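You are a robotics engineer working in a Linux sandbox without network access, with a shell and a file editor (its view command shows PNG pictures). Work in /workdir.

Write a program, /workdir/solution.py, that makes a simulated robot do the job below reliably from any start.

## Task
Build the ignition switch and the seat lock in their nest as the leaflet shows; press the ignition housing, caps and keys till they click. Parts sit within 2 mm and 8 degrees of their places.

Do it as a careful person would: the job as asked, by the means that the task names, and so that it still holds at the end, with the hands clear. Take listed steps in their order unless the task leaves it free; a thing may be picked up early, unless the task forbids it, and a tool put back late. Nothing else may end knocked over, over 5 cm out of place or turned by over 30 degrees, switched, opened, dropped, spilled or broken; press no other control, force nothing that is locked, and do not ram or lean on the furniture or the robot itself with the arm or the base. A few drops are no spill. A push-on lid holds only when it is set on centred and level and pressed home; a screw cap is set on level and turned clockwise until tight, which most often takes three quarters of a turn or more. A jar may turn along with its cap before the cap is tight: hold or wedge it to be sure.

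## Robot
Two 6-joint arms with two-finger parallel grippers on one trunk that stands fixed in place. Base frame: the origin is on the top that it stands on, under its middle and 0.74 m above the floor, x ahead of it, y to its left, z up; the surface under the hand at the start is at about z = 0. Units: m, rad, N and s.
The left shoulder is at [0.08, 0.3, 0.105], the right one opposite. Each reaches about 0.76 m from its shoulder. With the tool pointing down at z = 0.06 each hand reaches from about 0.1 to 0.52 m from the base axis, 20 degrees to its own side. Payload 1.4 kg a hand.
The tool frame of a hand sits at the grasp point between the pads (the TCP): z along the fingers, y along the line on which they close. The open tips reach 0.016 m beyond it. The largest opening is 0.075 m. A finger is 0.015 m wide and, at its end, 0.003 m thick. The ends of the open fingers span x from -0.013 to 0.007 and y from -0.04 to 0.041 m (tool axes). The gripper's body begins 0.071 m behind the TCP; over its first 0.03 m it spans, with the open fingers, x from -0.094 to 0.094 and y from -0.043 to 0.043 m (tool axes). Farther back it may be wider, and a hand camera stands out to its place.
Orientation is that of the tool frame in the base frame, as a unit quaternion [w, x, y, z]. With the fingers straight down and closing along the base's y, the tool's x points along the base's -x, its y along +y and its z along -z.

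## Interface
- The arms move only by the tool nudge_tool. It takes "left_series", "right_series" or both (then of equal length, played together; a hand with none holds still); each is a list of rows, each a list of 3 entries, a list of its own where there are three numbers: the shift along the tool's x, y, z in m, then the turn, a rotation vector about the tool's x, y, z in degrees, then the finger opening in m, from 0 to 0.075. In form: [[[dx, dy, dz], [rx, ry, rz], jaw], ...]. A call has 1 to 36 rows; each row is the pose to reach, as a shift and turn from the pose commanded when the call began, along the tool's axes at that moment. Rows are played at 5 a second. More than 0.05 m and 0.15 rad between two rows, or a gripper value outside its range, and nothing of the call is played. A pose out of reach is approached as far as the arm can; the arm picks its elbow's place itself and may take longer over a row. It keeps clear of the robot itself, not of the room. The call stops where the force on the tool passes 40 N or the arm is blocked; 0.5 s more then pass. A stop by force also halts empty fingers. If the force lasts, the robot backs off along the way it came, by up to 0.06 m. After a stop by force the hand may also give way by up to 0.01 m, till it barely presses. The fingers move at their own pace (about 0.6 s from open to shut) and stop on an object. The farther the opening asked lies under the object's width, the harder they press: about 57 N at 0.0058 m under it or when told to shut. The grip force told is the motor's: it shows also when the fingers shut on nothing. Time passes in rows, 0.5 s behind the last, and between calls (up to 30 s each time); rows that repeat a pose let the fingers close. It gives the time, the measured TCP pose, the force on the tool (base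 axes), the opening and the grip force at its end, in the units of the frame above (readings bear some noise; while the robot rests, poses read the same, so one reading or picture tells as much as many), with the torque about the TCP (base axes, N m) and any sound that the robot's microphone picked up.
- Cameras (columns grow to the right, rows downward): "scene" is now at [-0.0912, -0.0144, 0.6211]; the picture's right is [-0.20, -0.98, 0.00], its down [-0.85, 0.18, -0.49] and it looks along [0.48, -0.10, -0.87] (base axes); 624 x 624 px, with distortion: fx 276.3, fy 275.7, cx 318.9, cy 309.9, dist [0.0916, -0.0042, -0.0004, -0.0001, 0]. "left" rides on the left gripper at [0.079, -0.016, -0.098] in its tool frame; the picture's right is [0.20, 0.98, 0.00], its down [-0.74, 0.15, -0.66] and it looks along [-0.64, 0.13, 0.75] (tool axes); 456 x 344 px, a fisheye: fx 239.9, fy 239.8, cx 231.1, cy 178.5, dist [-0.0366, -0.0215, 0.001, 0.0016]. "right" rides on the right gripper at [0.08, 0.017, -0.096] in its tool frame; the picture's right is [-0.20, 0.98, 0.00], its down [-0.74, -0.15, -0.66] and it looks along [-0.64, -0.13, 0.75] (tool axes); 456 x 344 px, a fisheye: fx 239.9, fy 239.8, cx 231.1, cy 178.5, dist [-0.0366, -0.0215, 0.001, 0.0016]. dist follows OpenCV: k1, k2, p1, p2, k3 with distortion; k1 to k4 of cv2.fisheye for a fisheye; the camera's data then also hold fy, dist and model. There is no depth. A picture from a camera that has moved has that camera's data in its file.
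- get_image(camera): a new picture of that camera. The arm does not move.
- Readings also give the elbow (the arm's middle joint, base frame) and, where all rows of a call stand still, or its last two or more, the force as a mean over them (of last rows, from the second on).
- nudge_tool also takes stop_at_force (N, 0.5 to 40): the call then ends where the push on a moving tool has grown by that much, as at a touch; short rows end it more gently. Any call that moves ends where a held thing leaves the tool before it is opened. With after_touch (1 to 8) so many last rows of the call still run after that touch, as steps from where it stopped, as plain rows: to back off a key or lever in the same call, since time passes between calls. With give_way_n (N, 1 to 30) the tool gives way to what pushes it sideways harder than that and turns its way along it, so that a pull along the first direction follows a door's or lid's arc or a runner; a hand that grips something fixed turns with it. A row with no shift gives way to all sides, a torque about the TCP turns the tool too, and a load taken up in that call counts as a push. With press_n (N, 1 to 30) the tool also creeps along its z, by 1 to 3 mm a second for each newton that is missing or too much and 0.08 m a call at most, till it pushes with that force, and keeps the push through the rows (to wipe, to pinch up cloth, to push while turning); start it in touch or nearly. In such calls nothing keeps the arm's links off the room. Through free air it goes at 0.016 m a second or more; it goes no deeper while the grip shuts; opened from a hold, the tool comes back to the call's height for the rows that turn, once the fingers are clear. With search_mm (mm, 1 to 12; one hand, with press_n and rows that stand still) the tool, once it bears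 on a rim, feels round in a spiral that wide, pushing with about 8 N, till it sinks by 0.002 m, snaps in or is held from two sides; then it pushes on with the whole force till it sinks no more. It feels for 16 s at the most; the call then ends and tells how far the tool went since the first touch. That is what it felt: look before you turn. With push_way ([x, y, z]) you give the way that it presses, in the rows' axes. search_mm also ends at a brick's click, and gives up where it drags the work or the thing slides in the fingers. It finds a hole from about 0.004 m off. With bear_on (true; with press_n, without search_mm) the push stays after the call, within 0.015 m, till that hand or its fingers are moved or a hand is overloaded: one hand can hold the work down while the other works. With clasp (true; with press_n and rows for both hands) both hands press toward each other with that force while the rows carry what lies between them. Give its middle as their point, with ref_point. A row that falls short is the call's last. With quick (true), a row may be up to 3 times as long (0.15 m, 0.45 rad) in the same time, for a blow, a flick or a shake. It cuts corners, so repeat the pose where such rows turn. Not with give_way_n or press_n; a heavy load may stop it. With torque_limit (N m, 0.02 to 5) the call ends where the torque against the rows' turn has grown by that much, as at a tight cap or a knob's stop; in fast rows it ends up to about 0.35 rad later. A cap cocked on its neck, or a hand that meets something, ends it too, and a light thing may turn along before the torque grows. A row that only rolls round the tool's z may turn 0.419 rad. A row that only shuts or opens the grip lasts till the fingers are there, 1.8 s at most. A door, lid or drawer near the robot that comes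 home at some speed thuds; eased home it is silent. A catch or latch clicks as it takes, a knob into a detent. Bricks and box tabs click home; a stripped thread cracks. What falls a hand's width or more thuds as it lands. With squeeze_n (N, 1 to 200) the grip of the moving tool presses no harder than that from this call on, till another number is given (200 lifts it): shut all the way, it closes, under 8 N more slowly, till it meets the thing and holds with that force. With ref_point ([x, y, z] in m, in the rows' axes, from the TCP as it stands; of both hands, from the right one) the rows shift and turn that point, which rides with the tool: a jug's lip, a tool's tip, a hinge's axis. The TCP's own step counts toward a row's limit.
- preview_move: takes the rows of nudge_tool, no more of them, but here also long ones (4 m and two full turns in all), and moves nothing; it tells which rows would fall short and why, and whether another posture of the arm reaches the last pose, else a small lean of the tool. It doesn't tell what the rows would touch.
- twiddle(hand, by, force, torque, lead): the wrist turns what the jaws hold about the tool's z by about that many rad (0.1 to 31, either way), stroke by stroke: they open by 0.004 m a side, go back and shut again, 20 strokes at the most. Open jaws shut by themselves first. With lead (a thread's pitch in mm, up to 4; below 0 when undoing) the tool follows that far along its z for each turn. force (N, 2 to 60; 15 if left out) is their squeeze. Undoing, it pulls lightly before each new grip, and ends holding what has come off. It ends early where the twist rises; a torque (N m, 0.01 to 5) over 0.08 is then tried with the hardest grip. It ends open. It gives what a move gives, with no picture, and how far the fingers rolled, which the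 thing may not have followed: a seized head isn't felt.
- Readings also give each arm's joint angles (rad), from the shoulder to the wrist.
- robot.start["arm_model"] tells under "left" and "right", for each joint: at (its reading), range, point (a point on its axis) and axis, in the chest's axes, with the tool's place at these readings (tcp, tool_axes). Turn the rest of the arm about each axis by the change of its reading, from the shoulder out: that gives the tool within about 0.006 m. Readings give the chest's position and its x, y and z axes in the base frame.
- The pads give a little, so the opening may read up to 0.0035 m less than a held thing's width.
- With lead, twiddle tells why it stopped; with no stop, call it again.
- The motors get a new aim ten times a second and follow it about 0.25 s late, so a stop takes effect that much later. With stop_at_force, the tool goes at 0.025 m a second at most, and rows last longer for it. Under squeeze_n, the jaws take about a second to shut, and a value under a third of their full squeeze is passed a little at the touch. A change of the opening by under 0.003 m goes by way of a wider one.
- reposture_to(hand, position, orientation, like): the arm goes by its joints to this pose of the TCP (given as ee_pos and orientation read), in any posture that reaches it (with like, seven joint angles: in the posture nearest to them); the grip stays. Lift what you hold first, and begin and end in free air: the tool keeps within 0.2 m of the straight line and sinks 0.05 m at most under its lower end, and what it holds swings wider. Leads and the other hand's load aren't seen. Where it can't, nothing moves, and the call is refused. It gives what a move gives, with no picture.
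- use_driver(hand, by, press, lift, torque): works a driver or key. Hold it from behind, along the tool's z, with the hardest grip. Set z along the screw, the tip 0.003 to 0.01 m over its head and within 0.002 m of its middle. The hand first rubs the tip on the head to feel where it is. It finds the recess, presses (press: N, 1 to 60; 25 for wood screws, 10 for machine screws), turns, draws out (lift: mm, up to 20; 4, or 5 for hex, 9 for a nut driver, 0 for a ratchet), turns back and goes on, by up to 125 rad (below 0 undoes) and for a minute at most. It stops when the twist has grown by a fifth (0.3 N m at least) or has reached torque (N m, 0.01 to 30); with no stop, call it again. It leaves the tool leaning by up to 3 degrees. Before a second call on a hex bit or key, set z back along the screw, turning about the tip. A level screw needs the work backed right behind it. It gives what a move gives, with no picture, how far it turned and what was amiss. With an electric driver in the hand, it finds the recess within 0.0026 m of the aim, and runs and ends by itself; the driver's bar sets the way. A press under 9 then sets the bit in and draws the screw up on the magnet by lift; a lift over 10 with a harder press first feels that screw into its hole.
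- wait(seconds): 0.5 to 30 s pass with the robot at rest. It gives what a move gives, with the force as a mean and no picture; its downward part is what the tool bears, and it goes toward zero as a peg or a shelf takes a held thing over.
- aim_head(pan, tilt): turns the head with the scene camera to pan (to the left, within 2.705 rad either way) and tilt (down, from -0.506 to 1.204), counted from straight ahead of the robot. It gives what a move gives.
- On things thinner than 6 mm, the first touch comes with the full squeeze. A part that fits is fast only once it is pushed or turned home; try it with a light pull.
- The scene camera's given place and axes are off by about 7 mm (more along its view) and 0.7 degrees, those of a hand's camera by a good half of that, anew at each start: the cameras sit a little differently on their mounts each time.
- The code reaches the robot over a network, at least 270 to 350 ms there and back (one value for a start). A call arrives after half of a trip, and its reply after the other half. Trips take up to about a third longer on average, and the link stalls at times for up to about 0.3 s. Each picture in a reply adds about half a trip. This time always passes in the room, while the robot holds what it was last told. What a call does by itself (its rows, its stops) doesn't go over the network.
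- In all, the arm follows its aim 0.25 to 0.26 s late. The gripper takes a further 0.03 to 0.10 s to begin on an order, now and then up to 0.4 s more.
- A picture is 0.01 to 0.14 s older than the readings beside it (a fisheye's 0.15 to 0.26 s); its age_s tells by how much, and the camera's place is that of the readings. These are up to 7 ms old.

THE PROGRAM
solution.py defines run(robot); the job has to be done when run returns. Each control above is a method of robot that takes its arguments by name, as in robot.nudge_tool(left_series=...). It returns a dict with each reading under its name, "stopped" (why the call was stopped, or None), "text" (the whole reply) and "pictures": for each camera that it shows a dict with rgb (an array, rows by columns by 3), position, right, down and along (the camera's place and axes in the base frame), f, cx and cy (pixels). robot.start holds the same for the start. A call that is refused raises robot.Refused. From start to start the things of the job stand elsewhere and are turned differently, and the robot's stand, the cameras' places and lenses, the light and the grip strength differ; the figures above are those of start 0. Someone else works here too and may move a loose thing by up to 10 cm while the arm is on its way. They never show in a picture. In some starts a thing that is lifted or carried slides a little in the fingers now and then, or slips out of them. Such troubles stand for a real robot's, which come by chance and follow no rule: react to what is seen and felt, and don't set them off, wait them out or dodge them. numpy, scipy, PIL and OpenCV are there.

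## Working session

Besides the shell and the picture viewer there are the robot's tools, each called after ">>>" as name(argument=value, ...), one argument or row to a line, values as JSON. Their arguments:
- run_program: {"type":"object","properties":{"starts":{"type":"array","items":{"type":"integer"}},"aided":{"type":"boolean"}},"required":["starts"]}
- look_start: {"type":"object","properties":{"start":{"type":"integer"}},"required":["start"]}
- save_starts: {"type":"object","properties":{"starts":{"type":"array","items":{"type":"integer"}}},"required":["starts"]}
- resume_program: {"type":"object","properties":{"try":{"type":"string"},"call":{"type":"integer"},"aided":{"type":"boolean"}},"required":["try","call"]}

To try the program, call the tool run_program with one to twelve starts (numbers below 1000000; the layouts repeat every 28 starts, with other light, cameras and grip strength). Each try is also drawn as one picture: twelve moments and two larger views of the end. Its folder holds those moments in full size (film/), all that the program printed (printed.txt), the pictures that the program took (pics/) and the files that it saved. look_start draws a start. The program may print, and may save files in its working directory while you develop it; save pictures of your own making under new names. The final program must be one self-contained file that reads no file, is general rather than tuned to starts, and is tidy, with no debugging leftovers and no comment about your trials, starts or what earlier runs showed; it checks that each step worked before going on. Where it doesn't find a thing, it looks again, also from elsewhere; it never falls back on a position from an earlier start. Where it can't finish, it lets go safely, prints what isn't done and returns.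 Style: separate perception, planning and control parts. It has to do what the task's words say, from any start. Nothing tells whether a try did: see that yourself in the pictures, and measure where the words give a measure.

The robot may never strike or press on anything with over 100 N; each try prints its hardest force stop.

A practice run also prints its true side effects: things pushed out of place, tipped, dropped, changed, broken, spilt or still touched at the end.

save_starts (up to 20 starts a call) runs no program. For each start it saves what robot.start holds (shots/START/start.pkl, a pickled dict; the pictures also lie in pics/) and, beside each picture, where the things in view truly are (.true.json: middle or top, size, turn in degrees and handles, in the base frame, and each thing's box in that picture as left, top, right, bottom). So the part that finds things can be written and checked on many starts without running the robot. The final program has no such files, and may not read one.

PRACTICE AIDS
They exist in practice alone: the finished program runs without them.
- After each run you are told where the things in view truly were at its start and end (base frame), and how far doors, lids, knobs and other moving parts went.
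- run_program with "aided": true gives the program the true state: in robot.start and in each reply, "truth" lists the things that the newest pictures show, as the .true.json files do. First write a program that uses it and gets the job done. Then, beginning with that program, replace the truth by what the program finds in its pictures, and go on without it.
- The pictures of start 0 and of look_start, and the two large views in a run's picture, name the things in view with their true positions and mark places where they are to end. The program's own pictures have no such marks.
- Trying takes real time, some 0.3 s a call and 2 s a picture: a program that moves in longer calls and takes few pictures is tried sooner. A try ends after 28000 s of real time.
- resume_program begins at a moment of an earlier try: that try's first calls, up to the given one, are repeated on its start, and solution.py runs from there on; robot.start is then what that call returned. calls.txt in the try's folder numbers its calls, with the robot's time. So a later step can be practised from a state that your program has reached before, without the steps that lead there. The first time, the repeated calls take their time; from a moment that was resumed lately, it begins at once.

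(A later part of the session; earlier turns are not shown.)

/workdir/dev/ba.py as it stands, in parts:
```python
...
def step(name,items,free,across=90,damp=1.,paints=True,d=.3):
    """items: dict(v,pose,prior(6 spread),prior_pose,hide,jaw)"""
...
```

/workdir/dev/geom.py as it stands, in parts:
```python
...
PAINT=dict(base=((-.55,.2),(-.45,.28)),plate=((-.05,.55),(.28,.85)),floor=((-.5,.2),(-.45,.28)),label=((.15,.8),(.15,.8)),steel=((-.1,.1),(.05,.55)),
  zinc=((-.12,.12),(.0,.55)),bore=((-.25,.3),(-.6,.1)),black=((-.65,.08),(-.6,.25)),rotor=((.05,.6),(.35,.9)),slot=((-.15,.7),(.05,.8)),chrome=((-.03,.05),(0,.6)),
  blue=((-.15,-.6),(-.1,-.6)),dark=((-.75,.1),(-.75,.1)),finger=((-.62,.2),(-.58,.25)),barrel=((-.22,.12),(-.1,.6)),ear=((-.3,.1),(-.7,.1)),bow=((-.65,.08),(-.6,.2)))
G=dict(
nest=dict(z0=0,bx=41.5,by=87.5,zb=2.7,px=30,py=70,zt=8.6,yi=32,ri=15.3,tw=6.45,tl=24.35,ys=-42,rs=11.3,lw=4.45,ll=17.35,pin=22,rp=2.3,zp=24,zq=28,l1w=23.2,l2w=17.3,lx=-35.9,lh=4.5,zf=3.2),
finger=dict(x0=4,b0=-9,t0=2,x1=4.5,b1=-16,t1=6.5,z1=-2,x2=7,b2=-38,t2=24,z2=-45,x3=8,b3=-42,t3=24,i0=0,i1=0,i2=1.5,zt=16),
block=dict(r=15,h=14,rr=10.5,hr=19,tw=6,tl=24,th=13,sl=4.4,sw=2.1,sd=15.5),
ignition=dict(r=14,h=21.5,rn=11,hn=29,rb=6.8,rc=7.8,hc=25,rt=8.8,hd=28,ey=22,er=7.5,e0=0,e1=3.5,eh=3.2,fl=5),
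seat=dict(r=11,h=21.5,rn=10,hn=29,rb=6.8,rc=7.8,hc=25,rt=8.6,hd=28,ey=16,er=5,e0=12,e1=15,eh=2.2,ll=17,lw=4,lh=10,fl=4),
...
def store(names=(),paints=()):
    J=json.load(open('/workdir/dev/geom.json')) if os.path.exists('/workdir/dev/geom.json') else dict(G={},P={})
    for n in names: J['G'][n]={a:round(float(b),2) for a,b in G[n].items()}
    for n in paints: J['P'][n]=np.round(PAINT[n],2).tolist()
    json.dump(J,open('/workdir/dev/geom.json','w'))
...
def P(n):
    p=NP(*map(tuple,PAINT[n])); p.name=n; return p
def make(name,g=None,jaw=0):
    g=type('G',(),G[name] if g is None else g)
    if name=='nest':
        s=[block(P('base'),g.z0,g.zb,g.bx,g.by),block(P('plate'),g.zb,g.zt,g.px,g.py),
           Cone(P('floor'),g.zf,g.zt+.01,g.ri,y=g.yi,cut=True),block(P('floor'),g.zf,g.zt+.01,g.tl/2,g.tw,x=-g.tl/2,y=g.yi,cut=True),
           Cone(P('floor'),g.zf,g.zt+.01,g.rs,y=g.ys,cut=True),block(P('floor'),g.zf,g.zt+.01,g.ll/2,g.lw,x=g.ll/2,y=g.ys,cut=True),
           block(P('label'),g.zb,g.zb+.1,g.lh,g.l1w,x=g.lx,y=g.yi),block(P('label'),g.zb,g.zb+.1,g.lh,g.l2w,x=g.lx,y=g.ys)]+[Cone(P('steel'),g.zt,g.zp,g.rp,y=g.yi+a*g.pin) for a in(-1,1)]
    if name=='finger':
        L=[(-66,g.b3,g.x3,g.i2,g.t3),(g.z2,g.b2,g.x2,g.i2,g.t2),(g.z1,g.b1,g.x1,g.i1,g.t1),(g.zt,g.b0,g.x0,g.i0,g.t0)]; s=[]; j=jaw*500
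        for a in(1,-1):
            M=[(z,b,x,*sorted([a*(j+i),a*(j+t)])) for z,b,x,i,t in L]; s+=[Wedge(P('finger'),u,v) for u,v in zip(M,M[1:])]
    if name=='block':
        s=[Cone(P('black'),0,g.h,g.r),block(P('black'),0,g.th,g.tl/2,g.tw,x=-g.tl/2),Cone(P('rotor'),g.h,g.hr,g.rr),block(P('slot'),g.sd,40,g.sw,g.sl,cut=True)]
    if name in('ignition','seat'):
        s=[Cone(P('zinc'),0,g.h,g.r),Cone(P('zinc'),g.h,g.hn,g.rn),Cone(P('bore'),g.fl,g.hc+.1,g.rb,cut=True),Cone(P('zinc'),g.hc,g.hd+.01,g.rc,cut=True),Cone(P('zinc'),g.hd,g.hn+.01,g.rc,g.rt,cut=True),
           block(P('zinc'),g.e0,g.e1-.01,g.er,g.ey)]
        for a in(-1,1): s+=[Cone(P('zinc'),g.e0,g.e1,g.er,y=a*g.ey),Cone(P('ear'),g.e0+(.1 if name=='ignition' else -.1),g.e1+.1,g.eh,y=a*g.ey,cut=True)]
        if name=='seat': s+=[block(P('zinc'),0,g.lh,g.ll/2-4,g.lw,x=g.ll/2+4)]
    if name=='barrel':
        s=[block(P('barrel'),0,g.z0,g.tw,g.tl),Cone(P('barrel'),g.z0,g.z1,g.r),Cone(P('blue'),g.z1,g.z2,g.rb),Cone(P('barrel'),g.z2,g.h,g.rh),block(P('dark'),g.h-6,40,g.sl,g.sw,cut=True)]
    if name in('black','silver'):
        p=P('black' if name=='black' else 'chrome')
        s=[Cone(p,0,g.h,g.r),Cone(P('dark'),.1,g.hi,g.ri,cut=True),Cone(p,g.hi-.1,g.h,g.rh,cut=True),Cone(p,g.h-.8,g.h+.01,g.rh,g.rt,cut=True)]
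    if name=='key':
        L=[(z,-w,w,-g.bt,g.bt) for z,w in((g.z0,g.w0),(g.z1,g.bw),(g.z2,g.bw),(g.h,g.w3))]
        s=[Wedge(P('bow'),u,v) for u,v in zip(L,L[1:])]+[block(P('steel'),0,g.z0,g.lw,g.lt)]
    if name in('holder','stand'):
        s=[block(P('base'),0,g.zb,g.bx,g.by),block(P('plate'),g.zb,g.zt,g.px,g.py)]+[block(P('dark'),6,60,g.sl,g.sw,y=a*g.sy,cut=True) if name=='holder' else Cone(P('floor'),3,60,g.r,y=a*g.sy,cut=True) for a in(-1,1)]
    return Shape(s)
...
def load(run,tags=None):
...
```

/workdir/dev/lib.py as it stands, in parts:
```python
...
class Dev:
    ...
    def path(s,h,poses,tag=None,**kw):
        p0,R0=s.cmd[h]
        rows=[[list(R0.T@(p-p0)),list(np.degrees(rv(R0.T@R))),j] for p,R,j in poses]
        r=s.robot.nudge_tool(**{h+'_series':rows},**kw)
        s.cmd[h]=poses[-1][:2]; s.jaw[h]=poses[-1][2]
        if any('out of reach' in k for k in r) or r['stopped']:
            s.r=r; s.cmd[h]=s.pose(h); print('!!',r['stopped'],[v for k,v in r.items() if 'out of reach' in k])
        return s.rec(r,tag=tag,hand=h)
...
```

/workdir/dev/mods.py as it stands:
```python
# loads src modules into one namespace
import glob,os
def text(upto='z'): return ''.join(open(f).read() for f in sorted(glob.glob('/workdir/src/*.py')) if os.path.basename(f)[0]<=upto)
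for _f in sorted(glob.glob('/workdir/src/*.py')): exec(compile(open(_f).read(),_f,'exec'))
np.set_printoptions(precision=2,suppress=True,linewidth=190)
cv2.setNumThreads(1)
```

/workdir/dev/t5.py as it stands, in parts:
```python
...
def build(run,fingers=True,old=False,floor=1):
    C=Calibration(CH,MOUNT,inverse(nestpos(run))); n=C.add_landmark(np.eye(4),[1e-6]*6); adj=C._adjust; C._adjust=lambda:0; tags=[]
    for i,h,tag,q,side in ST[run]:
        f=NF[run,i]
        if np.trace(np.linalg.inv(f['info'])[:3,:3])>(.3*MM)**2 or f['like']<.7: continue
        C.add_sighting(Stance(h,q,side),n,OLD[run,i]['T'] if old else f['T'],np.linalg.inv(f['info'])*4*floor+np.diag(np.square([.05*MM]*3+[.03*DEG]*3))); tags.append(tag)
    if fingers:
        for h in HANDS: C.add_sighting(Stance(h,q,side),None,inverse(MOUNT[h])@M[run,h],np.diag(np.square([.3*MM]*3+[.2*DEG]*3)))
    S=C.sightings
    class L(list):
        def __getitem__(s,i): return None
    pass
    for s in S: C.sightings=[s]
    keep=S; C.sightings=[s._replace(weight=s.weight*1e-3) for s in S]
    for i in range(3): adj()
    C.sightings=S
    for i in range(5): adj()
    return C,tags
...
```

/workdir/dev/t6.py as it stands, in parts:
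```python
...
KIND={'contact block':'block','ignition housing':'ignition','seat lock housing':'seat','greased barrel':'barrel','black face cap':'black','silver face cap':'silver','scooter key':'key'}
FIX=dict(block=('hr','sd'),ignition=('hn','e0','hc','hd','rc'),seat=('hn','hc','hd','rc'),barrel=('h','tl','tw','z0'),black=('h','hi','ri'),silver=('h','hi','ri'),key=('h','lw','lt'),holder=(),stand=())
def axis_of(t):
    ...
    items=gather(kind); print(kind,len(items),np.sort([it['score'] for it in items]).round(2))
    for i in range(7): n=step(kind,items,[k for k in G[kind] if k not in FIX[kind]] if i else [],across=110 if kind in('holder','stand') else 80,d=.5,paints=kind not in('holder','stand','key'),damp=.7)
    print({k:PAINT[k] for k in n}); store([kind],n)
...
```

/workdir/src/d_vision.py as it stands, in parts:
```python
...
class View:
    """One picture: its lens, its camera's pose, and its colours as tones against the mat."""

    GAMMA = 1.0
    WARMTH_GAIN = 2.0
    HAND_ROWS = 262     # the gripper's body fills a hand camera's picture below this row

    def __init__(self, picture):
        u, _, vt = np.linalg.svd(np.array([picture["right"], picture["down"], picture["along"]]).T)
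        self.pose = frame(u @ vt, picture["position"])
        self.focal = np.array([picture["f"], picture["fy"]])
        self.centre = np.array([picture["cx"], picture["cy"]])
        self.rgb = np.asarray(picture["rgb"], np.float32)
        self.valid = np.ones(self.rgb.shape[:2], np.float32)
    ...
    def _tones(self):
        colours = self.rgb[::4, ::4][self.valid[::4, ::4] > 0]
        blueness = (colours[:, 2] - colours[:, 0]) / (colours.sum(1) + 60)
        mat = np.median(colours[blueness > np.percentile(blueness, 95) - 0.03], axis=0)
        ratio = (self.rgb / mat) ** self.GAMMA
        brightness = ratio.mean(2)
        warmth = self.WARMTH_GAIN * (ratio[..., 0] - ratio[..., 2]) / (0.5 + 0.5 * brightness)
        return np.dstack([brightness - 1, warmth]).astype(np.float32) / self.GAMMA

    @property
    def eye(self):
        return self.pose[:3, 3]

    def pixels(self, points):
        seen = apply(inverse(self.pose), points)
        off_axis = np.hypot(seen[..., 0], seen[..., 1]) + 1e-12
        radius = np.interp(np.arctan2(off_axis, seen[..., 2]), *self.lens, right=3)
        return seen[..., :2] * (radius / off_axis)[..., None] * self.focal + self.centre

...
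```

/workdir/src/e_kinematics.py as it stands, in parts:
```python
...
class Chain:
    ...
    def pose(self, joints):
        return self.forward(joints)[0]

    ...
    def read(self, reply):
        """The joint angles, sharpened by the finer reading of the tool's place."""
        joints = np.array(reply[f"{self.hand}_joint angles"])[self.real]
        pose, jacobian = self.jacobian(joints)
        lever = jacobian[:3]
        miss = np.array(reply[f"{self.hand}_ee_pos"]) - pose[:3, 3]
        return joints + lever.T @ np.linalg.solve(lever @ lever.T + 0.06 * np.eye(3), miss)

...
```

```bash
cd /workdir/dev; python - <<'E'
s=open('../src/d_vision.py').read()
a=s.index("        ratio = (self.rgb / mat) ** self.GAMMA"); b=s.index("    @property\n    def eye")
s=s[:a]+'''        light = np.minimum(self.rgb / mat, self.GLARE) ** 2
        return np.dstack([(light.mean(2) - 1) / 2, light[..., 0] - light[..., 2]]).astype(np.float32)

'''+s[b:]
s=s.replace("    GAMMA = 1.0\n    WARMTH_GAIN = 2.0\n","    GLARE = 1.8         # highlights are cut off at this multiple of the mat's colour\n")
open('../src/d_vision.py','w').write(s)
s=open('geom.py').read()
s=s.replace("block(P('dark'),6,60,g.sl","block(P('floor'),6,60,g.sl")
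open('geom.py','w').write(s)
from geom import *
G['holder'].update(sl=4.3,sw=1.3,sy=21); G['ignition'].update(rt=8.8); G['silver'].update(rt=5.8); G['black'].update(rt=6.2)
for k,v in PAINT.items(): PAINT[k]=[[((1+b)**2-1)/2,w*(1+b)*(1+b/2)] for b,w in v]
store(['holder','ignition','silver','black'],list(PAINT))
s=open('t6.py').read().replace("range(7)","range(5)").replace("holder=(),","holder=('sl','sw','sy'),").replace("paints=kind not in('holder','stand','key')","paints=kind not in('holder','stand')").replace("'hd','rc')","'hd','rc','rt')").replace("'hi','ri')","'hi','ri','rt')")
open('t6.py','w').write(s)
E
cat > /tmp/p.py <<'E'
import sys; sys.path.insert(0,'/workdir/dev')
from ba import *
NF=pickle.load(open('nestfits2.pkl','rb')); items=[]
for s in (2,3,5,8,10,14,15,18):
    run='008_start%d'%s
    for v in load(run,('nest',))[1::6]:
        T=v.pose@NF[run,v.i]['T']; items.append(dict(v=v,pose=T,p0=T,spread=[.01]*3+[.1]*3,hide=v.fingers))
for i in range(5): n=step('nest',items,[k for k in G['nest'] if k not in('zt','zq','rp','ys','yi')] if i else [],across=160,d=.6)
store(['nest'],n); print({k:PAINT[k] for k in n})
E
export OMP_NUM_THREADS=1; (python /tmp/p.py; python t6.py stand holder  ) > /tmp/n.txt 2>&1 & sleep 2; python t6.py  seat ignition barrel silver black block key > /tmp/f.txt 2>&1; wait; cat /tmp/n.txt /tmp/f.txt | awk '/ like /{n[$1]++; if(n[$1]!=5)next}1' | cut -c1-250
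```

```text
nest like 0.836 z0=-0.58 bx=42.27 by=88.19 zb=6.17 px=29.98 py=69.88 ri=15.49 tw=6.63 tl=24.60 rs=11.52 lw=4.63 ll=17.63 pin=21.82 zp=29.66 l1w=23.41 l2w=17.19 lx=-36.12 lh=4.86 zf=6.89
{'base': [[-0.23, -0.0], [-0.15, 0.09]], 'floor': [[-0.01, 0.3], [-0.13, 0.12]], 'label': [[0.13, 0.44], [0.14, 0.51]], 'plate': [[0.03, 0.34], [0.41, 0.83]], 'steel': [[0.19, 0.5], [0.35, 0.6]]}
stand 24 [0.8  0.88 0.89 0.89 0.9  0.9  0.9  0.9  0.9  0.9  0.91 0.91 0.92 0.92 0.92 0.92 0.92 0.92 0.93 0.93 0.93 0.93 0.94 0.95]
stand like 0.892 bx=17.26 by=53.16 zb=2.66 px=17.15 py=38.19 zt=18.61 r=6.91 sy=21.13
{}
err [-0.2935  6.7193 -0.1438  0.2595 -0.0318 -0.137 ] [2.2787 1.1271 0.78   0.2483 0.1919 0.118 ]
holder 48 [0.4  0.42 0.43 0.44 0.45 0.46 0.46 0.47 0.48 0.5  0.5  0.5  0.51 0.51 0.52 0.52 0.53 0.54 0.54 0.54 0.55 0.55 0.55 0.55 0.56 0.56 0.56 0.56 0.56 0.57 0.57 0.57 0.57
 0.57 0.57 0.57 0.58 0.58 0.58 0.58 0.58 0.58 0.59 0.59 0.59 0.59 0.59 0.63]
holder like 0.663 bx=17.31 by=52.99 zb=3.44 px=17.10 py=38.16 zt=33.14
{}
err [ 0.5624  0.2332 -0.0119  0.0582 -0.1258  0.051 ] [1.6613 0.9161 0.2051 0.1022 0.0622 0.1857]
seat 24 [0.5  0.55 0.57 0.57 0.57 0.59 0.6  0.6  0.6  0.61 0.62 0.62 0.63 0.64 0.65 0.66 0.67 0.67 0.68 0.69 0.69 0.7  0.7  0.77]
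seat like 0.673 r=11.09 h=22.79 rn=9.24 rb=6.60 ey=15.40 er=5.41 e0=9.44 e1=12.11 eh=2.60 ll=17.07 lw=4.04 lh=12.53 fl=7.41
{'bore': [[-0.21, -0.04], [-0.28, -0.06]], 'ear': [[-0.15, 0.01], [-0.41, -0.03]], 'zinc': [[-0.05, 0.03], [0.07, 0.17]]}
err [-0.108   0.0074 -0.0013  0.0077 -0.031  -0.1311] [0.609  0.3305 0.1443 0.1095 0.1242 0.4676]
ignition 18 [0.47 0.49 0.54 0.55 0.55 0.56 0.59 0.59 0.6  0.62 0.63 0.63 0.67 0.67 0.67 0.68 0.74 0.77]
ignition like 0.712 r=14.13 h=21.51 rn=10.55 rb=6.72 ey=21.95 er=7.36 e1=5.88 eh=3.38 fl=7.53
{'bore': [[-0.21, -0.05], [-0.27, -0.07]], 'ear': [[-0.24, -0.04], [-0.26, -0.04]], 'zinc': [[-0.06, 0.04], [0.09, 0.2]]}
err [-0.0569  0.4277  0.0361 -0.0048 -0.178  -0.3304] [0.9689 1.056  0.1356 0.1419 0.1743 0.5565]
barrel 45 [0.52 0.69 0.72 0.73 0.73 0.75 0.76 0.76 0.77 0.77 0.79 0.8  0.8  0.81 0.82 0.82 0.82 0.83 0.85 0.85 0.85 0.86 0.86 0.87 0.87 0.87 0.87 0.88 0.88 0.89 0.89 0.89 0.89
 0.89 0.9  0.9  0.91 0.91 0.91 0.91 0.91 0.91 0.92 0.92 0.93]
barrel like 0.863 r=6.15 z1=29.27 rb=7.40 z2=33.74 rh=6.50 sl=4.03 sw=1.26
{'barrel': [[-0.18, -0.01], [-0.06, 0.34]], 'blue': [[-0.14, -0.39], [0.01, 0.05]], 'dark': [[-0.33, 0.02], [-0.39, -0.05]]}
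err [-0.2658 -0.2867 -0.0114  0.0029  0.0037  0.5528] [1.4267 1.4016 0.0795 0.0725 0.0724 1.7241]
silver 24 [0.34 0.34 0.39 0.43 0.48 0.48 0.54 0.56 0.59 0.66 0.69 0.7  0.7  0.76 0.77 0.77 0.78 0.78 0.81 0.81 0.85 0.85 0.86 0.89]
silver like 0.457 r=12.04 rh=5.33
{'chrome': [[-0.06, 0.0], [0.06, 0.29]], 'dark': [[-0.42, -0.24], [-0.26, -0.09]]}
err [ 0.1889 -0.245   0.1172  0.0085 -0.0011  0.    ] [1.4374 0.6202 0.2762 0.0752 0.059  0.    ]
black 24 [0.63 0.68 0.71 0.71 0.71 0.71 0.71 0.71 0.72 0.72 0.72 0.72 0.72 0.73 0.74 0.75 0.75 0.75 0.76 0.76 0.77 0.77 0.78 0.79]
black like 0.688 r=13.90 rh=5.82
{'black': [[-0.22, -0.0], [-0.24, 0.02]], 'dark': [[-0.29, -0.03], [-0.27, -0.02]]}
err [-0.1941  0.0441 -0.0428  0.0108  0.0459  0.    ] [1.2523 0.7948 0.3685 0.0998 0.081  0.    ]
block 24 [0.74 0.8  0.83 0.84 0.84 0.87 0.87 0.87 0.87 0.88 0.88 0.88 0.88 0.89 0.89 0.89 0.89 0.89 0.9  0.9  0.92 0.94 0.94 0.95]
block like 0.935 r=14.87 h=13.99 rr=9.91 tw=6.02 tl=23.93 th=14.09 sl=4.30 sw=2.19
{'black': [[-0.2, 0.01], [-0.22, 0.01]], 'rotor': [[0.05, 0.31], [0.5, 0.87]], 'slot': [[-0.04, 0.22], [0.01, 0.29]]}
err [-0.4139 -0.2166 -0.0824  0.0399 -0.0712  0.2474] [1.2115 1.257  0.3606 0.2712 0.2317 0.6008]
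key 48 [0.22 0.22 0.22 0.25 0.26 0.26 0.29 0.3  0.31 0.31 0.31 0.31 0.31 0.33 0.34 0.36 0.36 0.36 0.36 0.36 0.36 0.37 0.37 0.38 0.39 0.39 0.39 0.4  0.41 0.41 0.42 0.43 0.43
 0.43 0.44 0.44 0.45 0.45 0.46 0.46 0.47 0.47 0.47 0.47 0.48 0.49 0.49 0.53]
key like 0.693 bw=10.67 bt=3.00 z0=30.29 z1=33.71 z2=48.41 w0=6.81 w3=8.16
{'bow': [[-0.25, -0.25], [-0.26, -0.23]], 'steel': [[0.0, 0.03], [0.64, 0.97]]}
err [-0.8337  0.2735  0.029   0.0272 -0.0024  0.5202] [3.9871 3.4981 0.0667 0.0982 0.0511 1.1078]
```

```bash
cd /workdir; ls; wc -l src/*.py dev/*.py; cat src/a_geometry.py src/b_shapes.py
```

```text
dev
pics
runs
shots
solution.py
src
start0
   95 src/a_geometry.py
  124 src/b_shapes.py
  215 src/d_vision.py
  197 src/e_kinematics.py
    7 dev/a1.py
   30 dev/ba.py
   38 dev/cam.py
  110 dev/core0.py
   90 dev/geom.py
   25 dev/k0.py
   20 dev/kin1.py
   52 dev/kin2.py
   16 dev/kin3.py
   72 dev/lib.py
    6 dev/mods.py
   68 dev/nestba.py
   32 dev/nestfit.py
   15 dev/plot.py
   12 dev/t1.py
   21 dev/t2.py
   42 dev/t3.py
   10 dev/t4.py
   46 dev/t5.py
   34 dev/t6.py
   18 dev/t7.py
   16 dev/v1.py
   11 dev/v2.py
 1422 total
"""Builds the scooter's ignition switch and seat lock in their nest.

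Lengths are in metres (the drawings of the parts in millimetres), angles in radians.
A pose is a 4 x 4 matrix.  The world frame is that of the nest: its origin lies on the
table under the nest's middle, x points away from the robot and z up.
"""
from collections import namedtuple
from itertools import product

import cv2
import numpy as np
from scipy.spatial.transform import Rotation

MM = 1e-3
DEG = np.pi / 180
X, Y, Z = np.eye(3)
HANDS = ("left", "right")


# ======================================================================== geometry

def skew(v):
    return np.array([[0, -v[2], v[1]], [v[2], 0, -v[0]], [-v[1], v[0], 0]])


def rotation(vector):
    return cv2.Rodrigues(np.asarray(vector, float))[0]


def rotvec(matrix):
    return cv2.Rodrigues(np.ascontiguousarray(matrix))[0].ravel()


def frame(axes=np.eye(3), origin=(0, 0, 0)):
    pose = np.eye(4)
    pose[:3, :3], pose[:3, 3] = axes, origin
    return pose


def shift(x=0.0, y=0.0, z=0.0):
    return frame(origin=(x, y, z))


def turn(axis, angle):
    return frame(rotation(axis * angle))


def twist(step):
    """The pose for three shifts and a rotation vector."""
    return frame(rotation(step[3:]), step[:3])


def twist_about(pose, step):
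    """The pose shifted, and turned about its own origin, along the outer frame's axes."""
    return frame(rotation(step[3:]) @ pose[:3, :3], pose[:3, 3] + step[:3])


def untwist(pose):
    return np.concatenate([pose[:3, 3], rotvec(pose[:3, :3])])


def inverse(pose):
    return frame(pose[:3, :3].T, -pose[:3, :3].T @ pose[:3, 3])


def adjoint(pose):
    """Carries a small twist from a frame's own axes into those that it is given in."""
    matrix = np.zeros((6, 6))
    matrix[:3, :3] = matrix[3:, 3:] = pose[:3, :3]
    matrix[:3, 3:] = skew(pose[:3, 3]) @ pose[:3, :3]
    return matrix


def apply(pose, points):
    return points @ pose[:3, :3].T + pose[:3, 3]


def unit(vectors):
    return vectors / (np.linalg.norm(vectors, axis=-1, keepdims=True) + 1e-12)


def heading(vector):
    return np.arctan2(vector[1], vector[0])


def wrap(angle, period=2 * np.pi):
    return (angle + period / 2) % period - period / 2


def flat_distance(a, b):
    return np.hypot(a[0, 3] - b[0, 3], a[1, 3] - b[1, 3])


def tilt_of(pose):
    return np.arccos(np.clip(pose[2, 2], -1, 1))


# ======================================================================== perception: solid models

# Brightness and warmth of a material against the mat: on its sides, and facing up.
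Paint = namedtuple("Paint", "side up")


class Cone:
    """An upright cone frustum or cylinder; with cut, a hole of that form."""

    def __init__(self, paint, z0, z1, r0, r1=None, x=0, y=0, cut=False):
        r1 = r0 if r1 is None else r1
        self.paint, self.cut = paint, cut
        self.middle = np.array([x, y]) * MM
        self.ends = (z0 * MM, z1 * MM)
        self.slope = (r1 - r0) / (z1 - z0)
        self.radius = (r0 - self.slope * z0) * MM
        scale = 1 / np.hypot(1, self.slope)
        self.faces = [[0, 0, -self.slope * scale, scale, *self.middle], [0, 0, -1, 0, 0, 0], [0, 0, 1, 0, 0, 0]]
        around = np.arange(12) * np.pi / 6
        self.corners = MM * np.array([[x + r * np.cos(a), y + r * np.sin(a), z]
                                      for r, z in ((r0, z0), (r1, z1)) for a in around])

    def span(self, eye, rays):
        """Where the rays enter and leave, and through which faces."""
        dx, dy, dz = rays
        ox, oy = (float(v) for v in eye[:2] - self.middle)
        radius, growth = float(self.radius + self.slope * eye[2]), self.slope * dz
        a = dx * dx + dy * dy - growth * growth + 1e-9
        mid = (radius * growth - ox * dx - oy * dy) / a
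        square = mid * mid - (ox * ox + oy * oy - radius * radius) / a
        half = np.sqrt(np.abs(square))
        enter, leave = mid - half, np.where(square > 0, mid + half, -1)
        if self.slope:
            steep, widening = a < 0, growth > 0
            enter, leave = (np.where(steep, np.where(widening, mid + half, -9), enter),
                            np.where(steep, np.where(widening, 9, mid - half), leave))
        low, high = (float(z - eye[2]) / dz for z in self.ends)
        first, last = np.minimum(low, high), np.maximum(low, high)
        down = (dz < 0).view(np.int8)
        return (np.maximum(enter, first), np.minimum(leave, last),
                (first > enter) * (1 + down), (last < leave) * (2 - down))


class Wedge:
    """The solid between two level rectangles, each (z, least x, most x, least y, most y)."""

    def __init__(self, paint, low, high, cut=False):
        self.paint, self.cut = paint, cut
        low, high = np.array(low) * MM, np.array(high) * MM
        slope = (high - low) / (high[0] - low[0])
        planes = [[0, 0, -1, -low[0]], [0, 0, 1, high[0]]]
        for k, (axis, sign) in enumerate(product((X, Y), (-1, 1)), 1):
            planes.append(sign * np.append(axis - slope[k] * Z, low[k] - slope[k] * low[0]))
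        self.planes = np.array(planes)
        self.faces = [[*unit(plane[:3]), 0, 0, 0] for plane in self.planes]
        self.corners = np.array([[x, y, s[0]] for s in (low, high) for x in s[1:3] for y in s[3:5]])

    def span(self, eye, rays):
        speed = self.planes[:, :3].astype(np.float32) @ rays + 1e-12
        reach = (self.planes[:, 3] - self.planes[:, :3] @ eye).astype(np.float32)[:, None] / speed
        enter, leave = np.where(speed < 0, reach, -9), np.where(speed > 0, reach, 9)
        faces = (leave.argmin(0) if self.cut else enter.argmax(0)).astype(np.int8)
        return enter.max(0), leave.min(0), faces, faces


def block(paint, z0, z1, half_x, half_y, x=0, y=0, cut=False):
    sides = (x - half_x, x + half_x, y - half_y, y + half_y)
    return Wedge(paint, (z0, *sides), (z1, *sides), cut)


class Shape:
    """A union of solids, less those that are cuts."""

    def __init__(self, solids):
        self.solids = solids
        self.cut = np.array([s.cut for s in solids])
        self.first_face = np.cumsum([0] + [len(s.faces) for s in solids])
        self.faces = np.array([f for s in solids for f in s.faces], np.float32)
        self.faces[:, :4] *= np.array([1 - 2 * s.cut for s in solids for _ in s.faces])[:, None]
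        self.paints = np.array([s.paint for s in solids for _ in s.faces], np.float32)
        self.corners = np.vstack([s.corners for s in solids if not s.cut])
        self.low, self.high = self.corners.min(0), self.corners.max(0)
        self.middle = (self.low + self.high) / 2
        self.bounds = Wedge(None, *([z / MM, *np.c_[self.low, self.high][:2].ravel() / MM * 1.05]
                                    for z in (self.low[2], self.high[2])))

    def cast(self, eye, rays):
        """For rays (3 x n) from the eye: the distance to the first face, and its number or -1."""
        depth, face = np.full(rays.shape[1], 9, np.float32), np.full(rays.shape[1], -1)
        enter, leave = self.bounds.span(eye, rays)[:2]
        near = np.flatnonzero(enter < leave)
        rays = np.ascontiguousarray(rays[:, near])
        enter, leave, face_in, face_out = (np.array(v) for v in zip(*(s.span(eye, rays) for s in self.solids)))
        cut = self.cut[:, None]
        hits = np.where(cut, leave, enter)
        behind = hits[:, None] + np.float32(2e-6)
        inside = (behind > enter) & (behind < leave)
        real = (enter < leave) & (hits > 0) & inside[:, ~self.cut].any(1) & ~inside[:, self.cut].any(1)
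        solid, ray = np.where(real, hits, 9).argmin(0), np.arange(len(near))
        met = real[solid, ray]
        depth[near[met]] = hits[solid, ray][met]
        face[near[met]] = (self.first_face[solid] + np.where(cut, face_out, face_in)[solid, ray])[met]
        return depth, face

    def render(self, pose, eye, rays):
        """Depth, face numbers and expected tones along a grid of rays, all given in the world."""
        eye = apply(inverse(pose), eye)
        local = pose[:3, :3].T.astype(np.float32) @ rays.reshape(-1, 3).T + 1e-9
        depth, face = self.cast(eye, local)
        met = np.flatnonzero(face >= 0)
        faces, ray = self.faces[face[met]], local[:, met].T
        normal = faces[:, :3].copy()
        normal[:, :2] += faces[:, 3:4] * unit(eye[:2] + ray[:, :2] * depth[met, None] - faces[:, 4:])
        mirrored = ray - 2 * (ray * normal).sum(1, keepdims=True) * normal
        sky = np.clip(0.5 + 1.5 * mirrored @ pose[2, :3], 0, 1)[:, None]
        tones = np.zeros((len(face), 2), np.float32)
        tones[met] = self.paints[face[met], 0] * (1 - sky) + self.paints[face[met], 1] * sky
        grid = rays.shape[:-1]
        return depth.reshape(grid), face.reshape(grid), tones.reshape(*grid, 2)


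Body = namedtuple("Body", "shape pose")
```

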